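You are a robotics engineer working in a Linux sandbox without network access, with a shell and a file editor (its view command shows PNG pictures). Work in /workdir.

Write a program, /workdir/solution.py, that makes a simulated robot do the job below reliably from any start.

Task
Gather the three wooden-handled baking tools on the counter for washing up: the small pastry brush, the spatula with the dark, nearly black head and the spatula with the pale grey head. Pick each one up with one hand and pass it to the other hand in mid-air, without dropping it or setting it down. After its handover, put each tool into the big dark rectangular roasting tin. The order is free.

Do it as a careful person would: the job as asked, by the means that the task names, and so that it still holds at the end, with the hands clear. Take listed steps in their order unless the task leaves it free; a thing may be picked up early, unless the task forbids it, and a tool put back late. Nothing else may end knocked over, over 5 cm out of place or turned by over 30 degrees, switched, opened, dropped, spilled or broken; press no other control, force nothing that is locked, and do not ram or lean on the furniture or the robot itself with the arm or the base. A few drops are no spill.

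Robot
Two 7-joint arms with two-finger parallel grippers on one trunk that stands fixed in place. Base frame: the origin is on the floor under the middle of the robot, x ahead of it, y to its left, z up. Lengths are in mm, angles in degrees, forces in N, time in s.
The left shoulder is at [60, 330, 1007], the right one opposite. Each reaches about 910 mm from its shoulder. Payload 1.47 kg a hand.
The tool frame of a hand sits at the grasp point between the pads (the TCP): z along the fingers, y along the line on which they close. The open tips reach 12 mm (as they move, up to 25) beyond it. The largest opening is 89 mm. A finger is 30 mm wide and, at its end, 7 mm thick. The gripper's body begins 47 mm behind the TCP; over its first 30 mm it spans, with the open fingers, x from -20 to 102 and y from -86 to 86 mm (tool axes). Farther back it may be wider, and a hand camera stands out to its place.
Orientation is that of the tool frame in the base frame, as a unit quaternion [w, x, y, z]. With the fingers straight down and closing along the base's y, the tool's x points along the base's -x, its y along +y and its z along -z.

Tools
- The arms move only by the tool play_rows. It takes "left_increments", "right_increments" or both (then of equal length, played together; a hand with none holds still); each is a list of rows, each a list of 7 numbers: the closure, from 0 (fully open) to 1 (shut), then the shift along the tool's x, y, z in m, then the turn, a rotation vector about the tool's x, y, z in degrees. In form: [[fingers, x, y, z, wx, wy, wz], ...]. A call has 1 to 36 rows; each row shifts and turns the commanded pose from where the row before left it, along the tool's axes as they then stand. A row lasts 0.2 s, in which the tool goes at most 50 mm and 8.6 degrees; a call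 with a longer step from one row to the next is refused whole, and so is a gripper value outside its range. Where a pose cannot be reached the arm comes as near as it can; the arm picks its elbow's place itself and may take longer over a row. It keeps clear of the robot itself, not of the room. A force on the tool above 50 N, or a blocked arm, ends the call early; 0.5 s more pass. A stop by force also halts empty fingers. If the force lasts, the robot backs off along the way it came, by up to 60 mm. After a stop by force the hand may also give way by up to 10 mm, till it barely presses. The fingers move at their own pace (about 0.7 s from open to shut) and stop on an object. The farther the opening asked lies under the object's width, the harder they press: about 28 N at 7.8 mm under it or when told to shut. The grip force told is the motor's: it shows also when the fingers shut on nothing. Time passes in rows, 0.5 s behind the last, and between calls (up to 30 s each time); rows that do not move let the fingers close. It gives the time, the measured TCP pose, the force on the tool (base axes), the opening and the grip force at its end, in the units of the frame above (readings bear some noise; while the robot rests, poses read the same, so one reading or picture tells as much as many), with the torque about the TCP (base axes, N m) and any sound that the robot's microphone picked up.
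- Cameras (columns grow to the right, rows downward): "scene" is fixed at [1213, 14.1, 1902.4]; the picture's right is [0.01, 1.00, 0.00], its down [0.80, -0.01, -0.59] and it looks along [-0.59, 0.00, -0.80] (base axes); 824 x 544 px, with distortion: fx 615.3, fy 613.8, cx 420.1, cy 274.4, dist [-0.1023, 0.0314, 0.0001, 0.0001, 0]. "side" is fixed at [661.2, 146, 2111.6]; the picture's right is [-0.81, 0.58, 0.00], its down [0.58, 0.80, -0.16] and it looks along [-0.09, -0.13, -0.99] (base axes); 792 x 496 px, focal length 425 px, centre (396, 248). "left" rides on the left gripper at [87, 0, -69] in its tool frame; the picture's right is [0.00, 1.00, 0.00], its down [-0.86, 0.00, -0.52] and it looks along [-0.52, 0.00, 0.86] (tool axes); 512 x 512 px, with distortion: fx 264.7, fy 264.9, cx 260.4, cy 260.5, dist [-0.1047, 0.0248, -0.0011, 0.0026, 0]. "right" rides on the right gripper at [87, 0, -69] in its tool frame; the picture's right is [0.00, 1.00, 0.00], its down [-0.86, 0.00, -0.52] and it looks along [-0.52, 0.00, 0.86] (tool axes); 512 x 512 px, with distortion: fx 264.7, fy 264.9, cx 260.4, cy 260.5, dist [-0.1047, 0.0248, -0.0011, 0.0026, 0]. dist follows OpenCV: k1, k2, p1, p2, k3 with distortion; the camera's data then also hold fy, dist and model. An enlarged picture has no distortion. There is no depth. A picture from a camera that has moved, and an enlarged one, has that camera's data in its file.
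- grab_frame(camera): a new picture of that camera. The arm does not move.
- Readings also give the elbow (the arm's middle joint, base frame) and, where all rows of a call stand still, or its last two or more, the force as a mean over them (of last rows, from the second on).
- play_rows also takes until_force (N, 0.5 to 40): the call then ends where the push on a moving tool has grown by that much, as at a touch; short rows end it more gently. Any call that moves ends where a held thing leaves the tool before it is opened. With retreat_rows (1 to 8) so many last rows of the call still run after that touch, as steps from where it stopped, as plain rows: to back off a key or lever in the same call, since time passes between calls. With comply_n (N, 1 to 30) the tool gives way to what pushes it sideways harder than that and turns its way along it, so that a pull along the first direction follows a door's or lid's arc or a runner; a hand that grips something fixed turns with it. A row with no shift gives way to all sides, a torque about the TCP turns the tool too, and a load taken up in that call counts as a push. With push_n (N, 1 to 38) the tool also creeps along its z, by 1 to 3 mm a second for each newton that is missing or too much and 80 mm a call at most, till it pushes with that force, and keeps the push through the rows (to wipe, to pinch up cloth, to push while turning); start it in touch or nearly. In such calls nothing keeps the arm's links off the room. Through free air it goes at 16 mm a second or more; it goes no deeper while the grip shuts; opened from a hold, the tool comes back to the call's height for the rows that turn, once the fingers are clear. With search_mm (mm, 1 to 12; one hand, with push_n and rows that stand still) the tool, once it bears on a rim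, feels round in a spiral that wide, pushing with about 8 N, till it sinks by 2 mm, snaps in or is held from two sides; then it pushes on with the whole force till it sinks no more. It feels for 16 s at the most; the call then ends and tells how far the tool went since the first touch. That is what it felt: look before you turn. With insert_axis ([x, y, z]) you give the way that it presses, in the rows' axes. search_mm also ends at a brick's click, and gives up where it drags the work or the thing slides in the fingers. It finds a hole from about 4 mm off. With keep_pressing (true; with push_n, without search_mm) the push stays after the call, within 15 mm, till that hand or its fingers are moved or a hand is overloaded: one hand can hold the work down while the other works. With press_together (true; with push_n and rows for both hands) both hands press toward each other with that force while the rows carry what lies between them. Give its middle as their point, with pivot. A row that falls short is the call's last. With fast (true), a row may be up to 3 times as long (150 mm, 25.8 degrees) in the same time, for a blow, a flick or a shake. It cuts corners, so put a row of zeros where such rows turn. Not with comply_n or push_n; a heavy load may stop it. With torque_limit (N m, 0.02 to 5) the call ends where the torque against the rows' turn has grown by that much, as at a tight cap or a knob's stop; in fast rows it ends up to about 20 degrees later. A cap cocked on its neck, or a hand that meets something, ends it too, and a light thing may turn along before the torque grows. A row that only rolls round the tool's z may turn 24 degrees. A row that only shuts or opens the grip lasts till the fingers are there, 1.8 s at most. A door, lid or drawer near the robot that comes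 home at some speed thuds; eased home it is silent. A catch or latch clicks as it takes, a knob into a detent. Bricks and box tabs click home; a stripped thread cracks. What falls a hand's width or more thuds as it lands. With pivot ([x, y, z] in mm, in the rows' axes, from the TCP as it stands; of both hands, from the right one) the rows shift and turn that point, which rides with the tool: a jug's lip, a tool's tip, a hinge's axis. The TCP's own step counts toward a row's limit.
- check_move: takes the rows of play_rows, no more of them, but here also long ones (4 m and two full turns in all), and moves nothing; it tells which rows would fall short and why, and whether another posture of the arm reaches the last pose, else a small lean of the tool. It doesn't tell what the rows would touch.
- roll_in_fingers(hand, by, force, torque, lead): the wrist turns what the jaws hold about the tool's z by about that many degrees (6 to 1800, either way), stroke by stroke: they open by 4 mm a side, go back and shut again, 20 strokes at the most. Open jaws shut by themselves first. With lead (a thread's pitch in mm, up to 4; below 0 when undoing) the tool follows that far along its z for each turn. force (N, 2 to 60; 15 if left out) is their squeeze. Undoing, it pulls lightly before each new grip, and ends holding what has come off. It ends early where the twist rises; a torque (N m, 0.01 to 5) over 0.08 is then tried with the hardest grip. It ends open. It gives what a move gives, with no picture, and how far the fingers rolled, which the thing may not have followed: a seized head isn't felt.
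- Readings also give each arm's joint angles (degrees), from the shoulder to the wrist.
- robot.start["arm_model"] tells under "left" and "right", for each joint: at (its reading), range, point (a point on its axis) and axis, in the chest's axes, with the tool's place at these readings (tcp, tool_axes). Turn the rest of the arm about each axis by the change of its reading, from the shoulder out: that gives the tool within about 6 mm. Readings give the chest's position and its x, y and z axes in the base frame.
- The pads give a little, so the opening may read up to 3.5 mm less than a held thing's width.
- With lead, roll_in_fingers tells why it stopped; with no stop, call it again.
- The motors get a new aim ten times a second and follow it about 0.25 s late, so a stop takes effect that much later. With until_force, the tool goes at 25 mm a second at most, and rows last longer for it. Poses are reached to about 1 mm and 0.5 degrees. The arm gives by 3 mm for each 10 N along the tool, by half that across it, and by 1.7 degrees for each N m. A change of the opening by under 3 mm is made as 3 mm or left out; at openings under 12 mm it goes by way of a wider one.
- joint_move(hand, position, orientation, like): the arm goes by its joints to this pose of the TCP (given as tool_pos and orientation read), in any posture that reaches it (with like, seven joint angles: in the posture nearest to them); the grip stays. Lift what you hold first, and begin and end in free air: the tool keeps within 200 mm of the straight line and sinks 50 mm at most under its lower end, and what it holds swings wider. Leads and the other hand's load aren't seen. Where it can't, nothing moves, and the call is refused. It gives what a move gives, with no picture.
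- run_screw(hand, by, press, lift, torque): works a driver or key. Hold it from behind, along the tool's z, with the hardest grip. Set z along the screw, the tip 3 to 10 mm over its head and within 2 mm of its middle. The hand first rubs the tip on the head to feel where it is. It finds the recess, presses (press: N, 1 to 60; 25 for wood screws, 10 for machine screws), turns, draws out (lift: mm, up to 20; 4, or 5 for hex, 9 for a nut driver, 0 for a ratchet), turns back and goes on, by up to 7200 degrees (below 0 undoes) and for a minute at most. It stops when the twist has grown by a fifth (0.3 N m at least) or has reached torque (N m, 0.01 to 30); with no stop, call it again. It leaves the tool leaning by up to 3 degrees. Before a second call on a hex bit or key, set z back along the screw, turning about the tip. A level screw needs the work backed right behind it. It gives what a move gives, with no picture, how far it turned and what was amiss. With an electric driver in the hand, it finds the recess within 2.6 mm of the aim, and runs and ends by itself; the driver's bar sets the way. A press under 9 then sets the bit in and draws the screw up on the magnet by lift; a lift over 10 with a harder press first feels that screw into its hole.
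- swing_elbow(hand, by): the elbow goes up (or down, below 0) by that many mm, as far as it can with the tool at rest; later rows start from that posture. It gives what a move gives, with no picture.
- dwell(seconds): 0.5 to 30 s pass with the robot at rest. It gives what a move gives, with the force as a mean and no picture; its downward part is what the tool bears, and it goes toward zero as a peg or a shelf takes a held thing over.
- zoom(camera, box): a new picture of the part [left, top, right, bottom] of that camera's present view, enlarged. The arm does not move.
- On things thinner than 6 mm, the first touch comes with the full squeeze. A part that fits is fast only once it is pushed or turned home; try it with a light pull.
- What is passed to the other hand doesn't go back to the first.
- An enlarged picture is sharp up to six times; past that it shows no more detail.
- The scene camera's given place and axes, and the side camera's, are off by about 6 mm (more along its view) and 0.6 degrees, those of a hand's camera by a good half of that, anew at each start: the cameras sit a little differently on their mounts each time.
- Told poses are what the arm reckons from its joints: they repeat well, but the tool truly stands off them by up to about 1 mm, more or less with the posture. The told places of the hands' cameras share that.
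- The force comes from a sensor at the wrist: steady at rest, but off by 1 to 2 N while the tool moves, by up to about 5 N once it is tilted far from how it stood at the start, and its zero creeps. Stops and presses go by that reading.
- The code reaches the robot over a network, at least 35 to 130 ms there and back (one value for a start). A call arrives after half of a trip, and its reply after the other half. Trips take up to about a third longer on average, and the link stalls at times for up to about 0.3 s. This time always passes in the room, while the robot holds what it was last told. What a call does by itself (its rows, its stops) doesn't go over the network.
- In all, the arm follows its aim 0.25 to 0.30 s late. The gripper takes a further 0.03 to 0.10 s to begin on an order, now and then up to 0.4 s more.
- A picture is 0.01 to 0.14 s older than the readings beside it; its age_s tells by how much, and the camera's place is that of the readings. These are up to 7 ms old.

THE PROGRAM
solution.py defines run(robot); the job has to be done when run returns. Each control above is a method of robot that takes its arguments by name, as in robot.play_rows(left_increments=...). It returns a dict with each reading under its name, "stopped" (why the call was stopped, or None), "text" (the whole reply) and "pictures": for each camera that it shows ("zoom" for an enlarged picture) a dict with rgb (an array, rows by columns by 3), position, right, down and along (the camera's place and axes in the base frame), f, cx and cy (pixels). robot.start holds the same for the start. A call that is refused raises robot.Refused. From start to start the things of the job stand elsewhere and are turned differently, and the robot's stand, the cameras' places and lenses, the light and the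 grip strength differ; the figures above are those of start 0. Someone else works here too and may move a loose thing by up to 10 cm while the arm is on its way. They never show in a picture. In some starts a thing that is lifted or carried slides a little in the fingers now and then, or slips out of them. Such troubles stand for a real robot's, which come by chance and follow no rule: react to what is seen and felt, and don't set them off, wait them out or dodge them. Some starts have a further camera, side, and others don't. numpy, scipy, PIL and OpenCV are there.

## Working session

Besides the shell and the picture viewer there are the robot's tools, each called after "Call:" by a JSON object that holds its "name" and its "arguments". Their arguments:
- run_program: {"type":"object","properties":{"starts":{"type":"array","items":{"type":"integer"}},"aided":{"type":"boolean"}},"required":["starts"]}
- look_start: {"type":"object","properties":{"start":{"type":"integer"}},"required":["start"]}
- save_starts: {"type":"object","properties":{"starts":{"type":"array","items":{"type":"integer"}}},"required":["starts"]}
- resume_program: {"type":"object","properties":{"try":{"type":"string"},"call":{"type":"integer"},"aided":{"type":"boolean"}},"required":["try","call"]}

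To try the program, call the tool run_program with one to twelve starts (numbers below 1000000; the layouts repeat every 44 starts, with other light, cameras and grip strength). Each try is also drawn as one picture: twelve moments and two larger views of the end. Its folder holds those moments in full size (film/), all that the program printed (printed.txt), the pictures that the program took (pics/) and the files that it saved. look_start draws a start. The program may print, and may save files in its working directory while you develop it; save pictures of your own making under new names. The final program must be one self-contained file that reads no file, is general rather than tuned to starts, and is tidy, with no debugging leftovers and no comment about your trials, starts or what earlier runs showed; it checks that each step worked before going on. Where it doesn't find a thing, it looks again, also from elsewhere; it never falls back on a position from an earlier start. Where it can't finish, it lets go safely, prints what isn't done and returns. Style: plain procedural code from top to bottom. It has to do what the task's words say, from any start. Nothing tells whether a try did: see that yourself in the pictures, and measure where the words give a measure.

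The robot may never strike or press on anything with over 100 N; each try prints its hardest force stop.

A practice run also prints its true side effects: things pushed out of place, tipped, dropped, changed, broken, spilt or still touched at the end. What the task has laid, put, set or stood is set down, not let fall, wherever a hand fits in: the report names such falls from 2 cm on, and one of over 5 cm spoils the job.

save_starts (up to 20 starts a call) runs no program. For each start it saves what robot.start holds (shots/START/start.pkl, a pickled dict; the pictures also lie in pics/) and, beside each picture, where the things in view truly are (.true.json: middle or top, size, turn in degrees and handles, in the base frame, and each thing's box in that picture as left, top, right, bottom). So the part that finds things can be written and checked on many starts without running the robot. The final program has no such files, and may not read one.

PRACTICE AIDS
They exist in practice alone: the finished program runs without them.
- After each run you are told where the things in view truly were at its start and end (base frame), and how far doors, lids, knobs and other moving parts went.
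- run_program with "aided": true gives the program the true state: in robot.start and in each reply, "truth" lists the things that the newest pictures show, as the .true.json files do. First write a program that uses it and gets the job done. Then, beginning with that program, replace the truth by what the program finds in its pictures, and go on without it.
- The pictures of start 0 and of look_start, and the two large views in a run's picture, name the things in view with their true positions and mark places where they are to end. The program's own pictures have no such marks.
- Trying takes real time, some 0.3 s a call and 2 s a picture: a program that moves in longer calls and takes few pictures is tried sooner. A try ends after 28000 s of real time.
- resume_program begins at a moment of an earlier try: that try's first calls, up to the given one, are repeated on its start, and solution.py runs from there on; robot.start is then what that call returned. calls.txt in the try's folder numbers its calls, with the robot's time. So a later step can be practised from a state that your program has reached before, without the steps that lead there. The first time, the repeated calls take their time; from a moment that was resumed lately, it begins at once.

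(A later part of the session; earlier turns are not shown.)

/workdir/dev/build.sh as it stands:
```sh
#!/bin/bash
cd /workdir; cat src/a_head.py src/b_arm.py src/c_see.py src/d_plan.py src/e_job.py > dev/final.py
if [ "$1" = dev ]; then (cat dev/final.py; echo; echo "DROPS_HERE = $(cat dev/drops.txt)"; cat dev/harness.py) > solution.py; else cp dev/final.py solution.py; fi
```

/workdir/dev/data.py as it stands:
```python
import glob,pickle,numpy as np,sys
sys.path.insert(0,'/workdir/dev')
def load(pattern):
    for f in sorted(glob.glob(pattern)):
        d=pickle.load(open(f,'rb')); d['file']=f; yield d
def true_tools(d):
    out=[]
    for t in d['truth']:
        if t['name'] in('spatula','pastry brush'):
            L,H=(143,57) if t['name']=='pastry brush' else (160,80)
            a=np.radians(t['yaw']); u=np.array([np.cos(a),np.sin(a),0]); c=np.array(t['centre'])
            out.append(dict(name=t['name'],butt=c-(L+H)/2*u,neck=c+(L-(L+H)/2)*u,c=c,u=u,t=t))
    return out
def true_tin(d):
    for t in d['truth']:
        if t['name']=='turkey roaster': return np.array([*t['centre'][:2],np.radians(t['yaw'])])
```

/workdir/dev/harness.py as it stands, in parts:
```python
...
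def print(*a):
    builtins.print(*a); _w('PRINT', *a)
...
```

View /workdir/viz/ends.png

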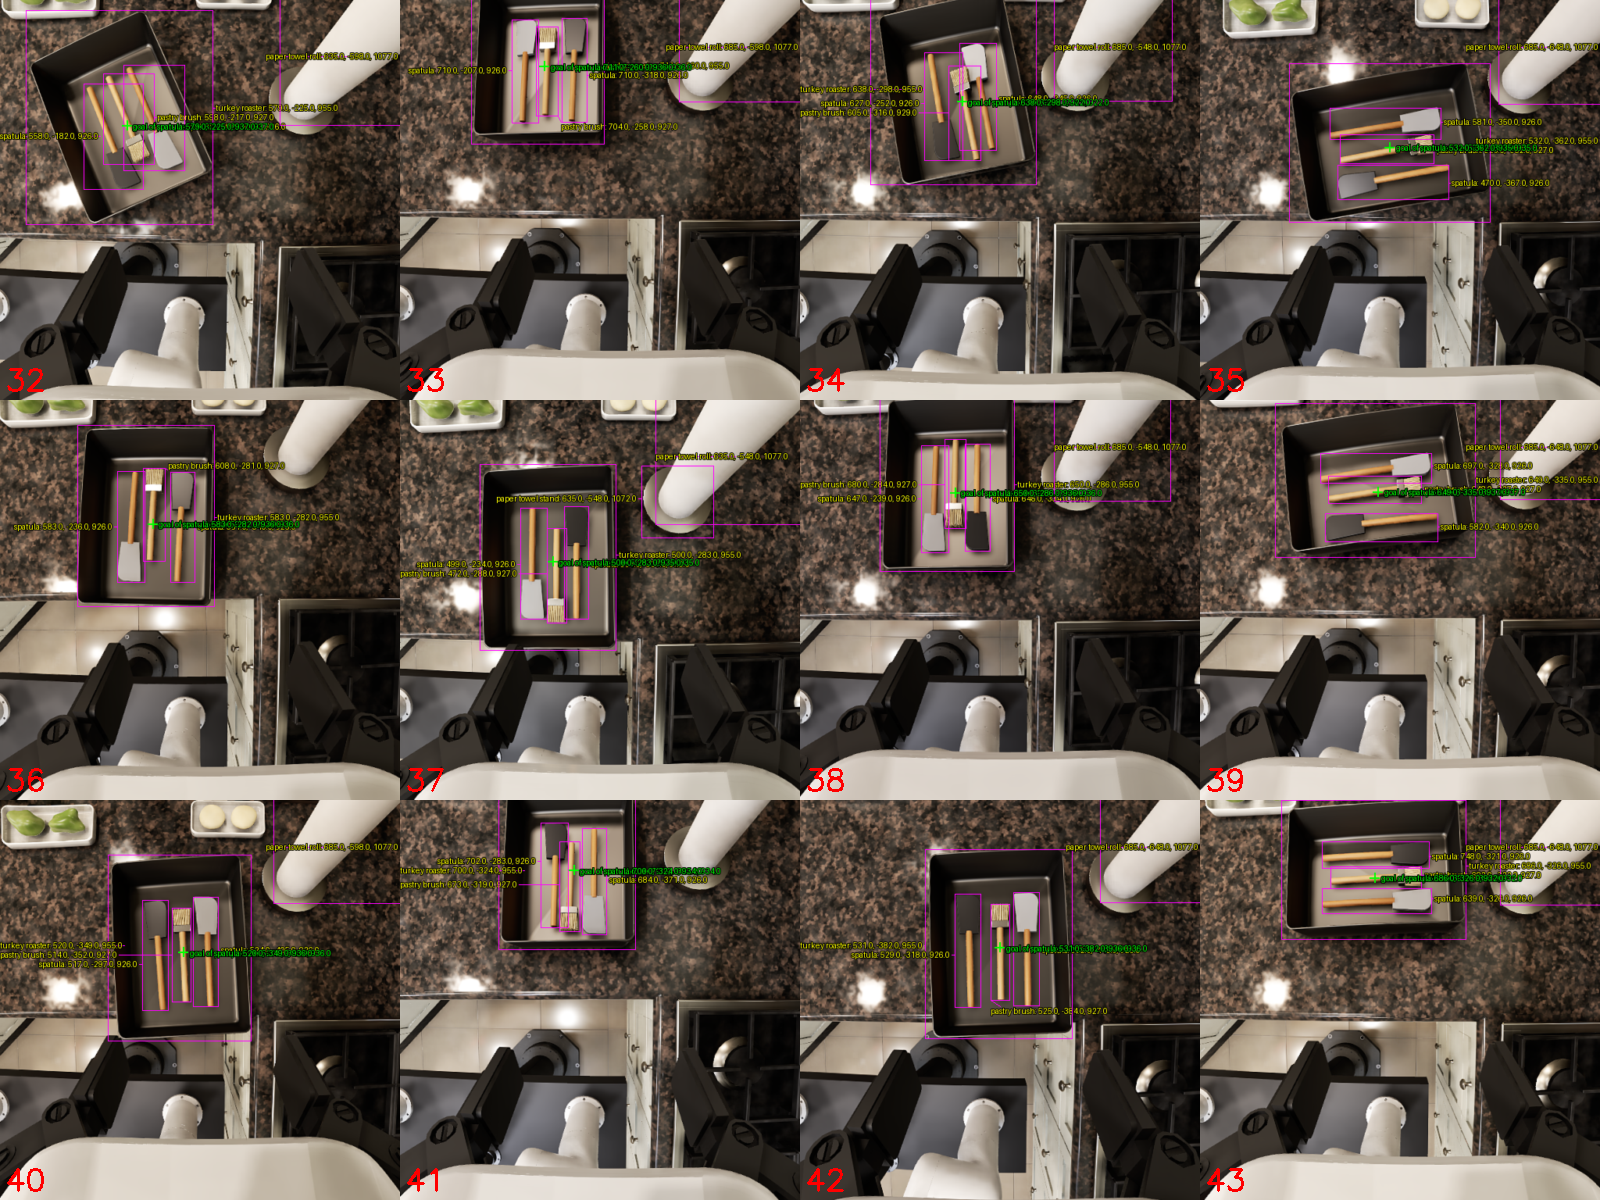

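View /workdir/runs/016_start34/film.png

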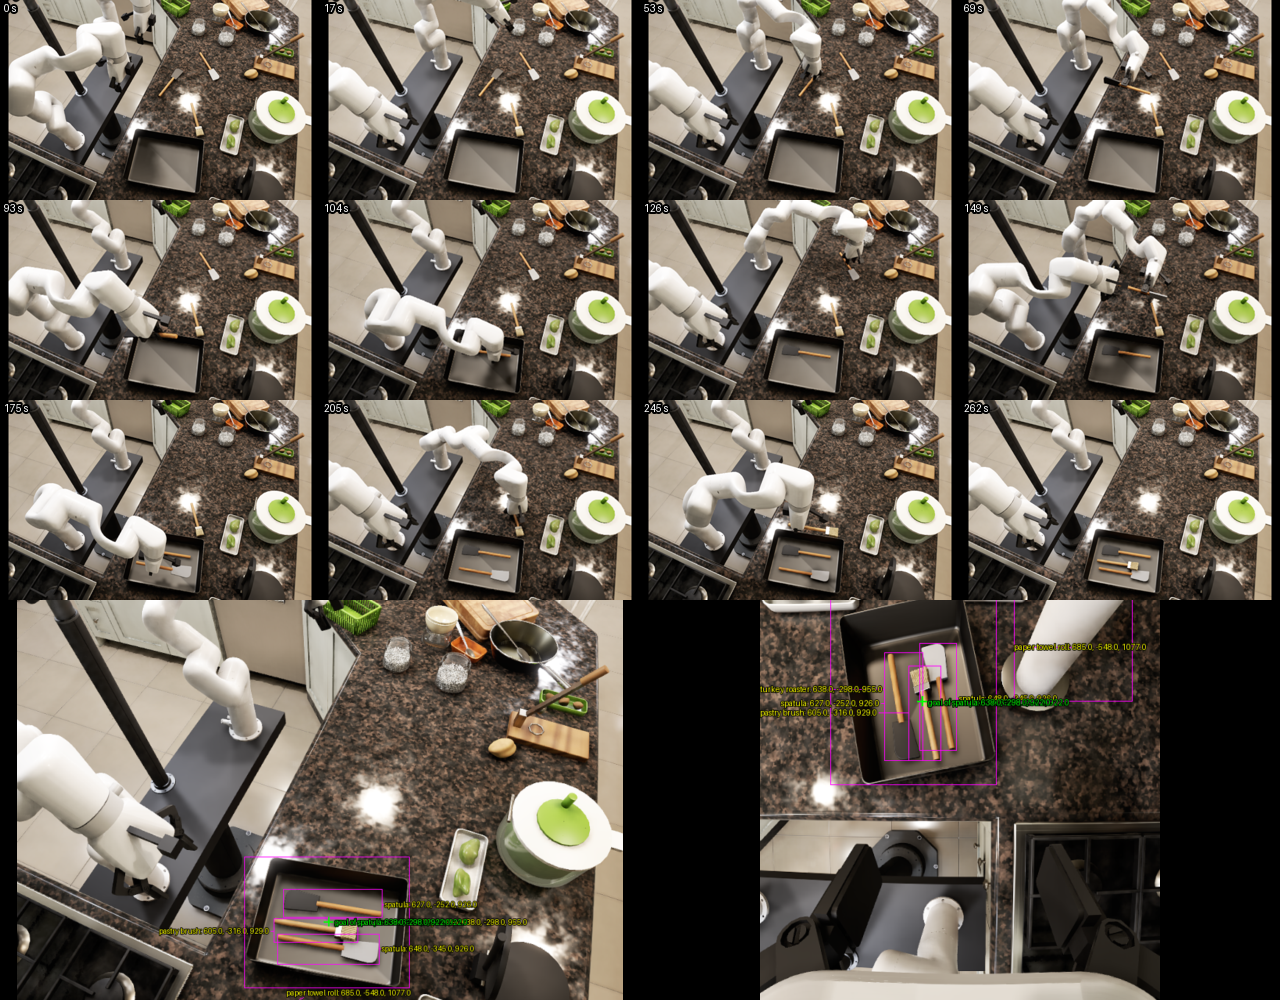

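```bash
cd /workdir; cat > dev/passes.py <<'E'
import cv2,numpy as np,glob,sys
rows=[]
for d in sys.argv[1:]:
    f=sorted(glob.glob(d+'/pics/*_right.png'))[1:]
    ims=[cv2.resize(cv2.imread(x),(150,150),interpolation=cv2.INTER_AREA) for i,x in enumerate(f[4:]) if i%4 in (1,2)]
    if len(f)!=16: print(d,len(f))
    ims=(ims+[ims[0]*0]*6)[:6]; cv2.putText(ims[0],d.split('start')[-1],(3,145),0,0.7,(0,0,255),2); rows.append(np.hstack(ims))
if len(rows)%2: rows.append(rows[0]*0)
cv2.imwrite('viz/passes.png',np.vstack([np.hstack([a,a[:,:8]*0,b]) for a,b in zip(rows[::2],rows[1::2])]))
E
python dev/passes.py runs/016_start*
```

```text
runs/016_start42 17
```

View /workdir/viz/passes.png

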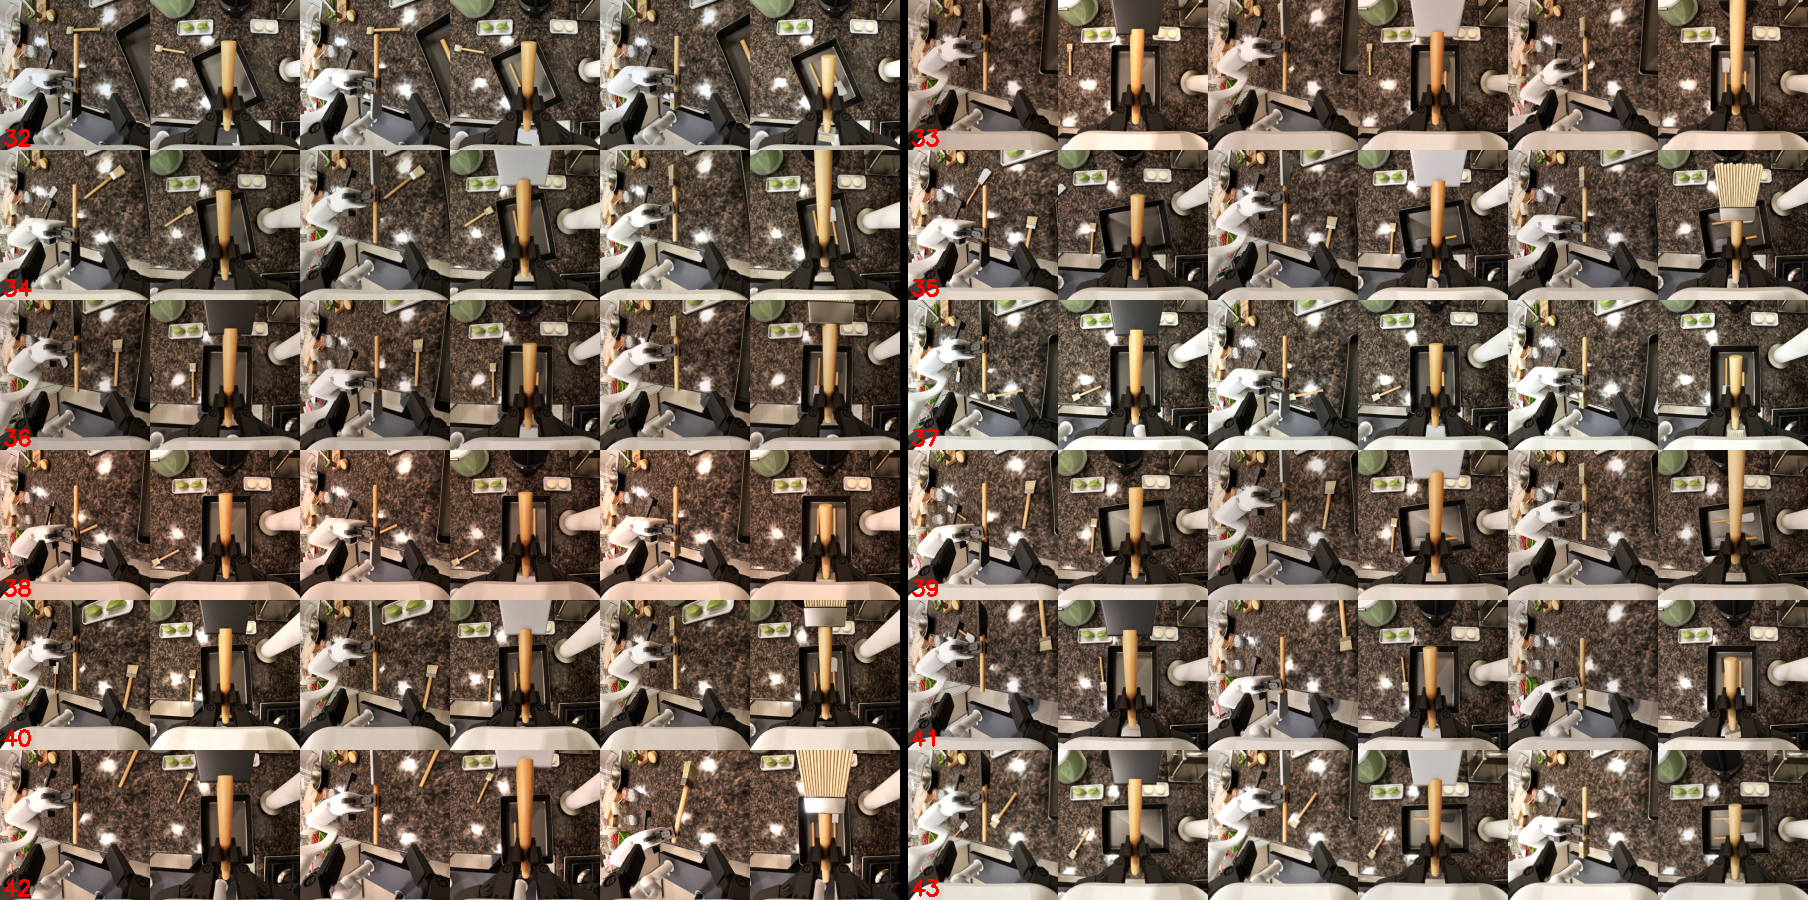

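```bash
cd /workdir; ls runs/016_start42/pics/*.png | xargs -n1 basename | tail -16 | tr '\n' ' '; python - <<'E'
import cv2,numpy as np,glob
f=[x for x in sorted(glob.glob('runs/016_start42/pics/*.png')) if 'scene' not in x][-8:]
ims=[cv2.resize(cv2.imread(x),(400,400),interpolation=cv2.INTER_AREA) for x in f]
for i,x in zip(ims,f): cv2.putText(i,x.split('/')[-1],(3,15),0,0.5,(0,255,255),1)
cv2.imwrite('viz/a.png',np.vstack([np.hstack(ims[:4]),np.hstack(ims[4:])]))
E
```

```text
104_right.png 118_right.png 120_scene.png 123_scene.png 126_scene.png 132_right.png 137_left.png 141_left.png 154_right.png 156_right.png 169_right.png 172_right.png 174_scene.png 177_scene.png 180_scene.png 186_right.png 
```

View /workdir/viz/a.png

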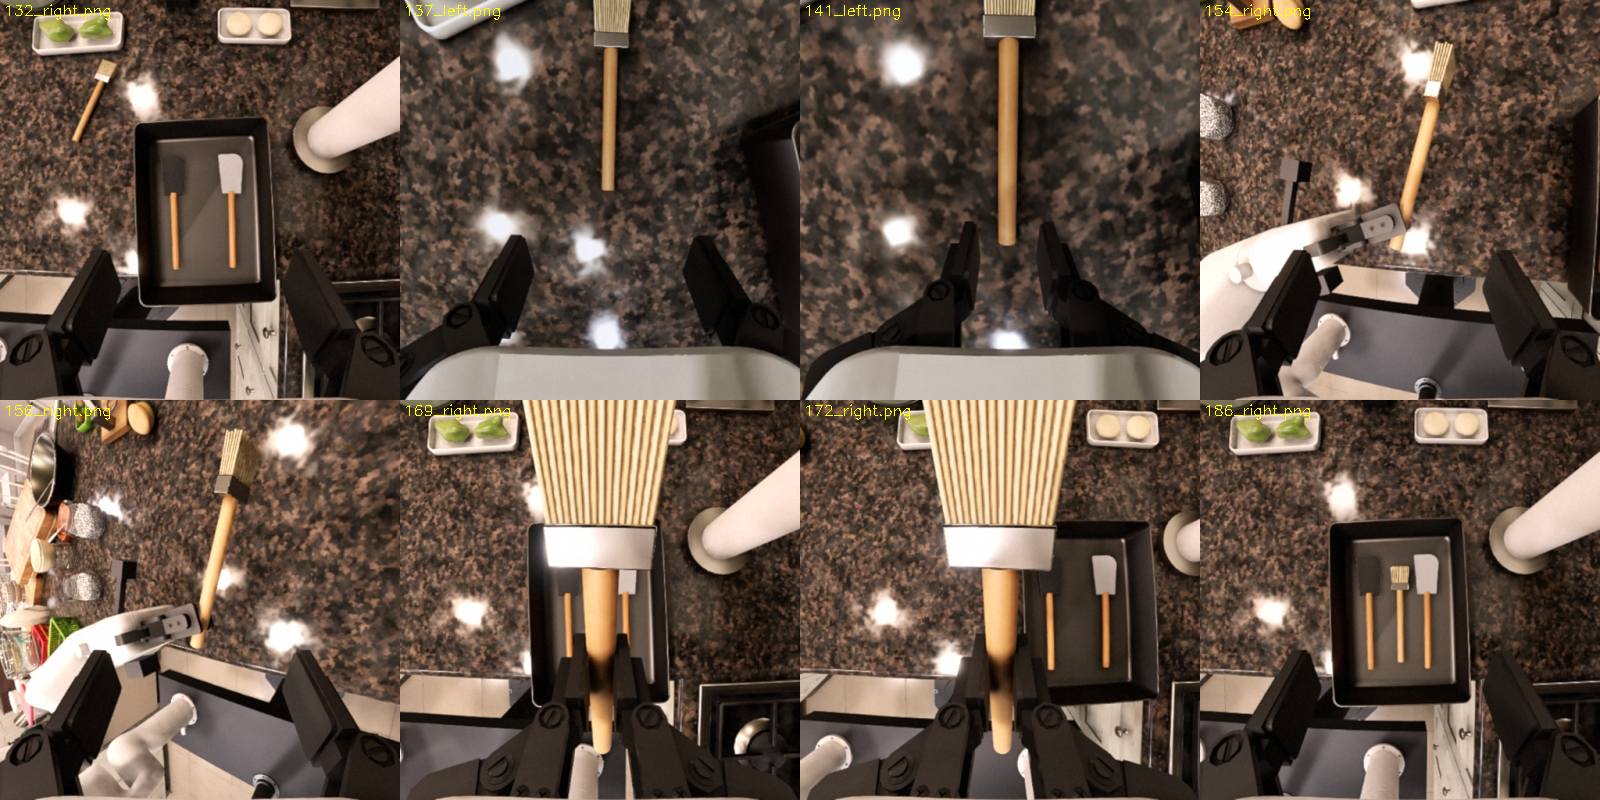

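```bash
cd /workdir; cat dev/plan2.py | head -40; cd dev; python plan2.py 2>&1 | tail -45 | cut -c1-200
```

```text
import sys,pickle,json,time
sys.path.insert(0,'/workdir/dev')
from data import *
exec(open('/workdir/dev/final.py').read())
warnings.simplefilter('ignore')
def mk(i):
    s=pickle.load(open(f'/workdir/shots/{i}/start.pkl','rb')); T=json.load(open(f'/workdir/shots/{i}/pics/000_scene.true.json'))['things']
    d=dict(truth=T)
    tools=[dict(name=t['name'],kind='brush' if 'brush' in t['name'] else 'spatula',butt=t['butt'],neck=t['neck'],done=False,blocked=[]) for t in true_tools(d)]
    return SimpleNamespace(robot=SimpleNamespace(start=s),now=s,counter=915.,tools=tools,tin=true_tin(d))
def lean(R): return int(np.degrees(np.arccos(-R[2,2])))
if __name__=='__main__':
  rng=np.random.default_rng(0)
  fails=0;n=0;both=0
  for i in range(32):
    rig=mk(i); out=[]; t0=time.time()
    for tool in rig.tools:
        p=plan_pick(rig,'left',tool)
        if p is None: out.append('NONE'); continue
        sg=(tool['neck']-p[0])@direction(tool)
        f=0
        for k in range(6):
            a=rng.uniform(0,2*np.pi); sh=100*heading(a); t2=dict(tool,butt=tool['butt']+sh,neck=tool['neck']+sh)
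            r2=SimpleNamespace(**vars(rig)); r2.tools=[t2]
            n+=1
            if plan_pick(r2,'left',t2) is None:
                f+=1; fails+=1
                if plan_pick(r2,'right',t2) is None: both+=1
        out.append(f"{np.round(middle(tool)[:2]).astype(int).tolist()} lean {lean(p[1])} s {sg:.0f} f{f}")
    print(i,' | '.join(out),round(time.time()-t0,1))
  print(fails,both,n)
0 [811, 153] lean 10 s 26 f0 | [511, 128] lean 0 s 30 f0 | [684, 324] lean 0 s 30 f0 2.7
1 [645, 8] lean 4 s 32 f0 | [617, 174] lean 0 s 30 f0 | [558, 439] lean 0 s 30 f0 2.6
2 [583, 190] lean 0 s 30 f0 | [412, 195] lean 0 s 30 f0 | [403, 362] lean 0 s 30 f0 2.5
3 [724, -118] lean 15 s 119 f1 | [515, 162] lean 0 s 30 f0 | [844, 203] lean 20 s 98 f0 2.5
4 [802, 88] lean 22 s 21 f2 | [542, 345] lean 0 s 30 f0 | [744, 400] lean 1 s 30 f0 2.7
5 [737, -88] lean 21 s 30 f6 | [469, 110] lean 0 s 30 f0 | [670, 155] lean 0 s 42 f0 3.2
6 [726, -164] lean 24 s 114 f2 | [523, 67] lean 0 s 30 f0 | [725, 150] lean 9 s 45 f0 2.8
7 [723, -65] lean 10 s 26 f0 | [438, 33] lean 0 s 30 f0 | [539, 336] lean 0 s 30 f0 2.5
8 [590, -81] lean 0 s 30 f2 | [647, 166] lean 0 s 30 f0 | [786, 376] lean 0 s 30 f0 2.8
9 [799, 41] lean 15 s 24 f0 | [481, 55] lean 0 s 30 f0 | [840, 429] lean 10 s 26 f0 2.5
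10 [822, 143] lean 15 s 24 f0 | [652, 200] lean 0 s 42 f0 | [540, 169] lean 0 s 30 f0 2.5
11 [771, -49] lean 15 s 24 f0 | [451, 55] lean 0 s 30 f0 | [655, 104] lean 0 s 42 f0 2.4
12 [494, -120] lean 0 s 30 f0 | [642, 85] lean 0 s 30 f0 | [442, 234] lean 0 s 30 f0 2.6
13 [710, 128] lean 1 s 30 f0 | [485, 17] lean 0 s 30 f0 | [613, 175] lean 0 s 30 f0 2.5
14 [787, -27] lean 20 s 22 f0 | [499, 279] lean 0 s 30 f0 | [696, 293] lean 0 s 30 f0 2.5
15 [580, -50] lean 0 s 42 f0 | [523, 205] lean 0 s 30 f0 | [716, 264] lean 0 s 30 f0 2.5
16 [691, 37] lean 9 s 45 f0 | [536, 170] lean 0 s 30 f0 | [719, 371] lean 4 s 32 f0 2.5
17 [463, -19] lean 0 s 30 f0 | [459, 277] lean 0 s 30 f0 | [727, 126] lean 3 s 42 f0 2.5
18 [667, 85] lean 0 s 30 f0 | [507, 85] lean 0 s 30 f0 | [487, 365] lean 0 s 30 f0 2.6
19 [527, -117] lean 0 s 30 f0 | [530, 56] lean 0 s 30 f0 | [579, 395] lean 0 s 30 f0 2.7
20 [751, -32] lean 20 s 110 f2 | [434, 251] lean 0 s 30 f0 | [787, 432] lean 8 s 30 f0 3.0
21 [812, 142] lean 20 s 22 f0 | [460, 28] lean 0 s 30 f2 | [465, 453] lean 0 s 30 f0 3.3
22 [486, 55] lean 0 s 30 f0 | [583, 231] lean 0 s 30 f0 | [804, 214] lean 14 s 26 f2 3.2
23 [783, -59] lean 20 s 22 f2 | [699, 246] lean 0 s 42 f0 | [494, 169] lean 0 s 30 f0 3.1
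24 [591, -24] lean 0 s 30 f0 | [512, 353] lean 0 s 30 f0 | [667, 355] lean 0 s 30 f0 2.9
25 [667, 60] lean 0 s 30 f0 | [452, 59] lean 0 s 30 f0 | [651, 316] lean 0 s 30 f0 2.9
26 [555, -57] lean 0 s 30 f0 | [555, 194] lean 0 s 30 f0 | [724, 258] lean 0 s 30 f0 2.9
27 [680, 22] lean 5 s 56 f0 | [487, -22] lean 0 s 30 f0 | [743, 349] lean 0 s 30 f0 2.9
28 [536, -28] lean 0 s 30 f0 | [732, 62] lean 9 s 56 f0 | [502, 204] lean 0 s 30 f0 2.8
29 [449, 153] lean 0 s 30 f0 | [660, 113] lean 0 s 30 f0 | [801, 300] lean 11 s 26 f0 2.8
30 [817, 85] lean 21 s 111 f2 | [699, -29] lean 4 s 28 f1 | [689, 358] lean 0 s 30 f0 3.0
31 [670, -53] lean 10 s 58 f0 | [583, -89] lean 0 s 30 f0 | [613, 264] lean 0 s 30 f0 2.5
24 12 576
```

```bash
cd /workdir; cp solution.py dev/final_016.py; dev/build.sh dev
```

```text
(no output)
```

Call:
{"name": "run_program", "arguments": {"starts": [86,130,85,94,138,91,93,108,118,111,92,137], "aided": true}}

```text
start 86: the program ran to its end; ended at 291 s after 173 calls; force stops 0; side effects: none; picture: runs/017_start86/film.png
truly, at the start (base frame, mm): pastry brush middle [782.0, -127.0, 923.0], turned -22.0 degrees; turkey roaster middle [531.0, -382.0, 955.0], turned 2.0 degrees; spatula middle [570.0, 155.0, 922.0], turned -64.0 degrees; spatula middle [730.0, 390.0, 922.0], turned 0.0 degrees
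truly, at the end (base frame, mm): pastry brush middle [525.0, -375.0, 927.0], turned 2.0 degrees; turkey roaster middle [531.0, -382.0, 955.0], turned 2.0 degrees; spatula middle [530.0, -314.0, 926.0], turned 1.0 degrees; spatula middle [534.0, -427.0, 926.0], turned 2.0 degrees; sugar jar middle [528.0, 580.0, 962.0], turned 180.0 degrees; paper towel roll middle [685.0, -648.0, 1077.0], turned -180.0 degrees
truly, parts that move: nut cracker lever turns from -60 (shut) to 0 (open) degrees: -60 at the start, -60 to -60 on the way, -60 at the end; tortilla press lid turns from 0 (shut) to 100 (open) degrees: 100 at the start, 100 to 100 on the way, 100 at the end; salad spinner crank turns from 0 (shut) to 360 (open) degrees: -0 at the start, -0 to -0 on the way, -0 at the end; salad spinner lid turns from 0 (shut) to 100 (open) degrees: -0 at the start, -0 to -0 on the way, -0 at the end; spinner basket turns from 0 (shut) to 360 (open) degrees: -0 at the start, -0 to -0 on the way, -0 at the end
The dark spatula was passed to the right hand and lies in the tin.
The pale spatula was passed to the right hand and lies in the tin.
The pastry brush was passed to the right hand and lies in the tin.

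start 130: the program ran to its end; ended at 261 s after 160 calls; force stops 0; side effects: none; picture: runs/017_start130/film.png
truly, at the start (base frame, mm): pastry brush middle [782.0, -127.0, 923.0], turned -22.0 degrees; turkey roaster middle [531.0, -382.0, 955.0], turned 2.0 degrees; spatula middle [570.0, 155.0, 922.0], turned -64.0 degrees; spatula middle [730.0, 389.0, 922.0], turned -1.0 degrees
truly, at the end (base frame, mm): pastry brush middle [521.0, -372.0, 927.0], turned 2.0 degrees; turkey roaster middle [531.0, -382.0, 955.0], turned 2.0 degrees; spatula middle [529.0, -317.0, 926.0], turned 2.0 degrees; spatula middle [534.0, -426.0, 926.0], turned 2.0 degrees; sugar jar middle [529.0, 580.0, 962.0], turned 180.0 degrees; paper towel roll middle [685.0, -648.0, 1077.0], turned 180.0 degrees
truly, parts that move: nut cracker lever turns from -60 (shut) to 0 (open) degrees: -60 at the start, -60 to -60 on the way, -60 at the end; tortilla press lid turns from 0 (shut) to 100 (open) degrees: 100 at the start, 100 to 100 on the way, 100 at the end; spinner basket turns from 0 (shut) to 360 (open) degrees: -0 at the start, -0 to -0 on the way, -0 at the end
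The dark spatula was passed to the right hand and lies in the tin.
The pale spatula was passed to the right hand and lies in the tin.
The pastry brush was passed to the right hand and lies in the tin.

start 85: the program ran to its end; ended at 280 s after 164 calls; force stops 0; side effects: none; picture: runs/017_start85/film.png
truly, at the start (base frame, mm): pastry brush middle [731.0, -147.0, 923.0], turned -172.0 degrees; turkey roaster middle [700.0, -324.0, 955.0], turned 180.0 degrees; spatula middle [552.0, 210.0, 922.0], turned -39.0 degrees; spatula middle [790.0, 296.0, 922.0], turned -126.0 degrees
truly, at the end (base frame, mm): pastry brush middle [675.0, -325.0, 927.0], turned 179.0 degrees; turkey roaster middle [700.0, -324.0, 955.0], turned 180.0 degrees; spatula middle [700.0, -368.0, 926.0], turned -1.0 degrees; spatula middle [684.0, -274.0, 926.0], turned 179.0 degrees; sugar jar middle [579.0, 630.0, 962.0], turned 180.0 degrees
truly, parts that move: tortilla press lid turns from 0 (shut) to 100 (open) degrees: 100 at the start, 100 to 100 on the way, 100 at the end; nut cracker lever turns from -60 (shut) to 0 (open) degrees: -60 at the start, -60 to -60 on the way, -60 at the end; spinner basket turns from 0 (shut) to 360 (open) degrees: -0 at the start, -0 to -0 on the way, -0 at the end; salad spinner crank turns from 0 (shut) to 360 (open) degrees: -0 at the start, -0 to -0 on the way, -0 at the end
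The dark spatula was passed to the right hand and lies in the tin.
The pale spatula was passed to the right hand and lies in the tin.
The pastry brush was passed to the right hand and lies in the tin.

start 94: the program ran to its end; ended at 269 s after 158 calls; force stops 0; side effects: none; picture: runs/017_start94/film.png
truly, at the start (base frame, mm): pastry brush middle [754.0, -170.0, 923.0], turned -13.0 degrees; turkey roaster middle [700.0, -389.0, 955.0], turned 180.0 degrees; spatula middle [537.0, 30.0, 922.0], turned -69.0 degrees; spatula middle [763.0, 138.0, 922.0], turned -17.0 degrees
truly, at the end (base frame, mm): pastry brush middle [646.0, -387.0, 927.0], turned -1.0 degrees; turkey roaster middle [700.0, -389.0, 955.0], turned 180.0 degrees; spatula middle [700.0, -337.0, 926.0], turned -1.0 degrees; spatula middle [699.0, -435.0, 926.0], turned 0.0 degrees; sugar jar middle [579.0, 580.0, 962.0], turned 180.0 degrees
truly, parts that move: tortilla press lid turns from 0 (shut) to 100 (open) degrees: 100 at the start, 100 to 100 on the way, 100 at the end; spinner basket turns from 0 (shut) to 360 (open) degrees: -0 at the start, -0 to -0 on the way, -0 at the end; salad spinner crank turns from 0 (shut) to 360 (open) degrees: -0 at the start, -0 to -0 on the way, -0 at the end; salad spinner lid turns from 0 (shut) to 100 (open) degrees: -0 at the start, -0 to -0 on the way, -0 at the end
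The dark spatula was passed to the right hand and lies in the tin.
The pale spatula was passed to the right hand and lies in the tin.
The pastry brush was passed to the right hand and lies in the tin.

start 138: the program ran to its end; ended at 284 s after 172 calls; force stops 0; side effects: none; picture: runs/017_start138/film.png
truly, at the start (base frame, mm): pastry brush middle [754.0, -170.0, 923.0], turned -13.0 degrees; turkey roaster middle [700.0, -389.0, 955.0], turned 180.0 degrees; spatula middle [537.0, 30.0, 922.0], turned -69.0 degrees; spatula middle [763.0, 138.0, 922.0], turned -17.0 degrees
truly, at the end (base frame, mm): pastry brush middle [638.0, -392.0, 927.0], turned 0.0 degrees; turkey roaster middle [700.0, -389.0, 955.0], turned 180.0 degrees; spatula middle [701.0, -336.0, 926.0], turned 0.0 degrees; spatula middle [701.0, -436.0, 926.0], turned 0.0 degrees; sugar jar middle [579.0, 580.0, 962.0], turned 180.0 degrees
truly, parts that move: tortilla press lid turns from 0 (shut) to 100 (open) degrees: 100 at the start, 100 to 100 on the way, 100 at the end; spinner basket turns from 0 (shut) to 360 (open) degrees: -0 at the start, -0 to -0 on the way, -0 at the end; salad spinner crank turns from 0 (shut) to 360 (open) degrees: -0 at the start, -0 to -0 on the way, -0 at the end; salad spinner lid turns from 0 (shut) to 100 (open) degrees: -0 at the start, -0 to -0 on the way, -0 at the end
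The dark spatula was passed to the right hand and lies in the tin.
The pale spatula was passed to the right hand and lies in the tin.
The pastry brush was passed to the right hand and lies in the tin.

start 91: the program ran to its end; ended at 292 s after 175 calls; force stops 0; side effects: none; picture: runs/017_start91/film.png
truly, at the start (base frame, mm): pastry brush middle [752.0, -121.0, 923.0], turned -6.0 degrees; turkey roaster middle [700.0, -302.0, 955.0], turned -180.0 degrees; spatula middle [511.0, 122.0, 922.0], turned -96.0 degrees; spatula middle [881.0, 189.0, 922.0], turned -21.0 degrees
truly, at the end (base frame, mm): pastry brush middle [696.0, -298.0, 927.0], turned 1.0 degrees; turkey roaster middle [700.0, -302.0, 955.0], turned -180.0 degrees; spatula middle [700.0, -356.0, 926.0], turned 0.0 degrees; spatula middle [703.0, -242.0, 926.0], turned 0.0 degrees; sugar jar middle [578.0, 630.0, 962.0], turned 180.0 degrees
truly, parts that move: tortilla press lid turns from 0 (shut) to 100 (open) degrees: 100 at the start, 100 to 100 on the way, 100 at the end; salad spinner crank turns from 0 (shut) to 360 (open) degrees: -0 at the start, -0 to -0 on the way, -0 at the end; nut cracker lever turns from -60 (shut) to 0 (open) degrees: -60 at the start, -60 to -60 on the way, -60 at the end; salad spinner lid turns from 0 (shut) to 100 (open) degrees: -0 at the start, -0 to -0 on the way, -0 at the end; spinner basket turns from 0 (shut) to 360 (open) degrees: -0 at the start, -0 to -0 on the way, -0 at the end
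The dark spatula was passed to the right hand and lies in the tin.
The pale spatula was passed to the right hand and lies in the tin.
The pastry brush was passed to the right hand and lies in the tin.

start 93: the program ran to its end; ended at 263 s after 161 calls; force stops 0; side effects: none; picture: runs/017_start93/film.png
truly, at the start (base frame, mm): pastry brush middle [720.0, -111.0, 923.0], turned -126.0 degrees; turkey roaster middle [547.0, -383.0, 955.0], turned -10.0 degrees; spatula middle [467.0, 70.0, 922.0], turned -93.0 degrees; spatula middle [701.0, 129.0, 922.0], turned -40.0 degrees
truly, at the end (base frame, mm): pastry brush middle [530.0, -372.0, 927.0], turned 170.0 degrees; turkey roaster middle [547.0, -383.0, 955.0], turned -10.0 degrees; spatula middle [535.0, -439.0, 926.0], turned -10.0 degrees; spatula middle [557.0, -330.0, 926.0], turned -10.0 degrees; sugar jar middle [479.0, 580.0, 962.0], turned 180.0 degrees; paper towel roll middle [635.0, -648.0, 1077.0], turned 180.0 degrees
truly, parts that move: salad spinner crank turns from 0 (shut) to 360 (open) degrees: -0 at the start, -0 to -0 on the way, -0 at the end; salad spinner lid turns from 0 (shut) to 100 (open) degrees: -0 at the start, -0 to -0 on the way, -0 at the end; spinner basket turns from 0 (shut) to 360 (open) degrees: -0 at the start, -0 to -0 on the way, -0 at the end; tortilla press lid turns from 0 (shut) to 100 (open) degrees: 100 at the start, 100 to 100 on the way, 100 at the end; nut cracker lever turns from -60 (shut) to 0 (open) degrees: -60 at the start, -60 to -60 on the way, -60 at the end
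The dark spatula was passed to the right hand and lies in the tin.
The pale spatula was passed to the right hand and lies in the tin.
The pastry brush was passed to the right hand and lies in the tin.

start 108: the program ran to its end; ended at 337 s after 200 calls; force stops 0; side effects: none; picture: runs/017_start108/film.png
truly, at the start (base frame, mm): pastry brush middle [770.0, -11.0, 923.0], turned 48.0 degrees; turkey roaster middle [524.0, -304.0, 955.0], turned 177.0 degrees; spatula middle [472.0, 262.0, 922.0], turned 16.0 degrees; spatula middle [783.0, 392.0, 922.0], turned -96.0 degrees
truly, at the end (base frame, mm): pastry brush middle [516.0, -315.0, 927.0], turned -3.0 degrees; turkey roaster middle [524.0, -304.0, 955.0], turned 177.0 degrees; spatula middle [521.0, -363.0, 926.0], turned -4.0 degrees; spatula middle [525.0, -255.0, 926.0], turned 177.0 degrees; paper towel roll middle [685.0, -598.0, 1077.0], turned 180.0 degrees; sugar jar middle [529.0, 630.0, 962.0], turned 180.0 degrees
truly, parts that move: nut cracker lever turns from -60 (shut) to 0 (open) degrees: -60 at the start, -60 to -60 on the way, -60 at the end; salad spinner crank turns from 0 (shut) to 360 (open) degrees: -0 at the start, -0 to -0 on the way, -0 at the end; salad spinner lid turns from 0 (shut) to 100 (open) degrees: -0 at the start, -0 to -0 on the way, -0 at the end; spinner basket turns from 0 (shut) to 360 (open) degrees: -0 at the start, -0 to -0 on the way, -0 at the end; tortilla press lid turns from 0 (shut) to 100 (open) degrees: 100 at the start, 100 to 100 on the way, 100 at the end
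Setback: the left hand missed the pastry brush.
The dark spatula was passed to the right hand and lies in the tin.
The pale spatula was passed to the right hand and lies in the tin.
The pastry brush was passed to the right hand and lies in the tin.

start 118: the program ran to its end; ended at 280 s after 172 calls; force stops 0; side effects: none; picture: runs/017_start118/film.png
truly, at the start (base frame, mm): pastry brush middle [817.0, 57.0, 923.0], turned -89.0 degrees; turkey roaster middle [656.0, -301.0, 955.0], turned 114.0 degrees; spatula middle [660.0, -22.0, 922.0], turned 170.0 degrees; spatula middle [649.0, 353.0, 922.0], turned -173.0 degrees
truly, at the end (base frame, mm): pastry brush middle [654.0, -296.0, 927.0], turned -66.0 degrees; turkey roaster middle [656.0, -301.0, 955.0], turned 114.0 degrees; spatula middle [609.0, -320.0, 926.0], turned 114.0 degrees; spatula middle [699.0, -279.0, 926.0], turned 114.0 degrees; sugar jar middle [578.0, 630.0, 962.0], turned 180.0 degrees
truly, parts that move: tortilla press lid turns from 0 (shut) to 100 (open) degrees: 100 at the start, 100 to 100 on the way, 100 at the end; salad spinner crank turns from 0 (shut) to 360 (open) degrees: -0 at the start, -0 to -0 on the way, -0 at the end; salad spinner lid turns from 0 (shut) to 100 (open) degrees: -0 at the start, -0 to -0 on the way, -0 at the end; spinner basket turns from 0 (shut) to 360 (open) degrees: -0 at the start, -0 to -0 on the way, -0 at the end
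The dark spatula was passed to the right hand and lies in the tin.
The pale spatula was passed to the right hand and lies in the tin.
The pastry brush was passed to the right hand and lies in the tin.

start 111: the program ran to its end; ended at 268 s after 158 calls; force stops 0; side effects: none; picture: runs/017_start111/film.png
truly, at the start (base frame, mm): pastry brush middle [755.0, -58.0, 923.0], turned 177.0 degrees; turkey roaster middle [650.0, -305.0, 955.0], turned 180.0 degrees; spatula middle [730.0, 271.0, 922.0], turned 39.0 degrees; spatula middle [502.0, 208.0, 922.0], turned 78.0 degrees
truly, at the end (base frame, mm): pastry brush middle [623.0, -303.0, 927.0], turned -180.0 degrees; turkey roaster middle [650.0, -305.0, 955.0], turned 180.0 degrees; spatula middle [650.0, -360.0, 926.0], turned 0.0 degrees; spatula middle [647.0, -255.0, 926.0], turned 179.0 degrees; paper towel roll middle [685.0, -598.0, 1077.0], turned 180.0 degrees; sugar jar middle [529.0, 630.0, 962.0], turned 180.0 degrees
truly, parts that move: tortilla press lid turns from 0 (shut) to 100 (open) degrees: 100 at the start, 100 to 100 on the way, 100 at the end; nut cracker lever turns from -60 (shut) to 0 (open) degrees: -60 at the start, -60 to -60 on the way, -60 at the end; spinner basket turns from 0 (shut) to 360 (open) degrees: -0 at the start, -0 to -0 on the way, -0 at the end; salad spinner crank turns from 0 (shut) to 360 (open) degrees: -0 at the start, -0 to -0 on the way, -0 at the end; salad spinner lid turns from 0 (shut) to 100 (open) degrees: -0 at the start, -0 to -0 on the way, -0 at the end
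The dark spatula was passed to the right hand and lies in the tin.
The pale spatula was passed to the right hand and lies in the tin.
The pastry brush was passed to the right hand and lies in the tin.

start 92: the program ran to its end; ended at 281 s after 161 calls; force stops 0; side effects: none; picture: runs/017_start92/film.png
truly, at the start (base frame, mm): pastry brush middle [800.0, 116.0, 923.0], turned 95.0 degrees; turkey roaster middle [530.0, -148.0, 955.0], turned 135.0 degrees; spatula middle [509.0, 367.0, 922.0], turned 146.0 degrees; spatula middle [733.0, 439.0, 922.0], turned 105.0 degrees
truly, at the end (base frame, mm): pastry brush middle [529.0, -152.0, 927.0], turned 136.0 degrees; turkey roaster middle [530.0, -148.0, 955.0], turned 135.0 degrees; spatula middle [486.0, -191.0, 926.0], turned 137.0 degrees; spatula middle [562.0, -111.0, 926.0], turned 135.0 degrees; paper towel roll middle [685.0, -548.0, 1077.0], turned -180.0 degrees
truly, parts that move: nut cracker lever turns from -60 (shut) to 0 (open) degrees: -60 at the start, -60 to -60 on the way, -60 at the end; tortilla press lid turns from 0 (shut) to 100 (open) degrees: 100 at the start, 100 to 100 on the way, 100 at the end; salad spinner crank turns from 0 (shut) to 360 (open) degrees: -0 at the start, -0 to -0 on the way, -0 at the end; salad spinner lid turns from 0 (shut) to 100 (open) degrees: -0 at the start, -0 to -0 on the way, -0 at the end; spinner basket turns from 0 (shut) to 360 (open) degrees: -0 at the start, -0 to -0 on the way, -0 at the end
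The dark spatula was passed to the right hand and lies in the tin.
The pale spatula was passed to the right hand and lies in the tin.
The pastry brush was passed to the right hand and lies in the tin.

start 137: the program ran to its end; ended at 259 s after 161 calls; force stops 0; side effects: none; picture: runs/017_start137/film.png
truly, at the start (base frame, mm): pastry brush middle [720.0, -111.0, 923.0], turned -126.0 degrees; turkey roaster middle [547.0, -383.0, 955.0], turned -10.0 degrees; spatula middle [467.0, 70.0, 922.0], turned -93.0 degrees; spatula middle [701.0, 129.0, 922.0], turned -40.0 degrees
truly, at the end (base frame, mm): pastry brush middle [550.0, -380.0, 927.0], turned 169.0 degrees; turkey roaster middle [547.0, -383.0, 955.0], turned -10.0 degrees; spatula middle [534.0, -440.0, 926.0], turned -11.0 degrees; spatula middle [560.0, -318.0, 926.0], turned -12.0 degrees; sugar jar middle [479.0, 580.0, 962.0], turned 180.0 degrees; paper towel roll middle [635.0, -648.0, 1077.0], turned 180.0 degrees
truly, parts that move: salad spinner crank turns from 0 (shut) to 360 (open) degrees: -0 at the start, -0 to -0 on the way, -0 at the end; salad spinner lid turns from 0 (shut) to 100 (open) degrees: -0 at the start, -0 to -0 on the way, -0 at the end; spinner basket turns from 0 (shut) to 360 (open) degrees: -0 at the start, -0 to -0 on the way, -0 at the end; tortilla press lid turns from 0 (shut) to 100 (open) degrees: 100 at the start, 100 to 100 on the way, 100 at the end
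The dark spatula was passed to the right hand and lies in the tin.
The pale spatula was passed to the right hand and lies in the tin.
The pastry brush was passed to the right hand and lies in the tin.
```

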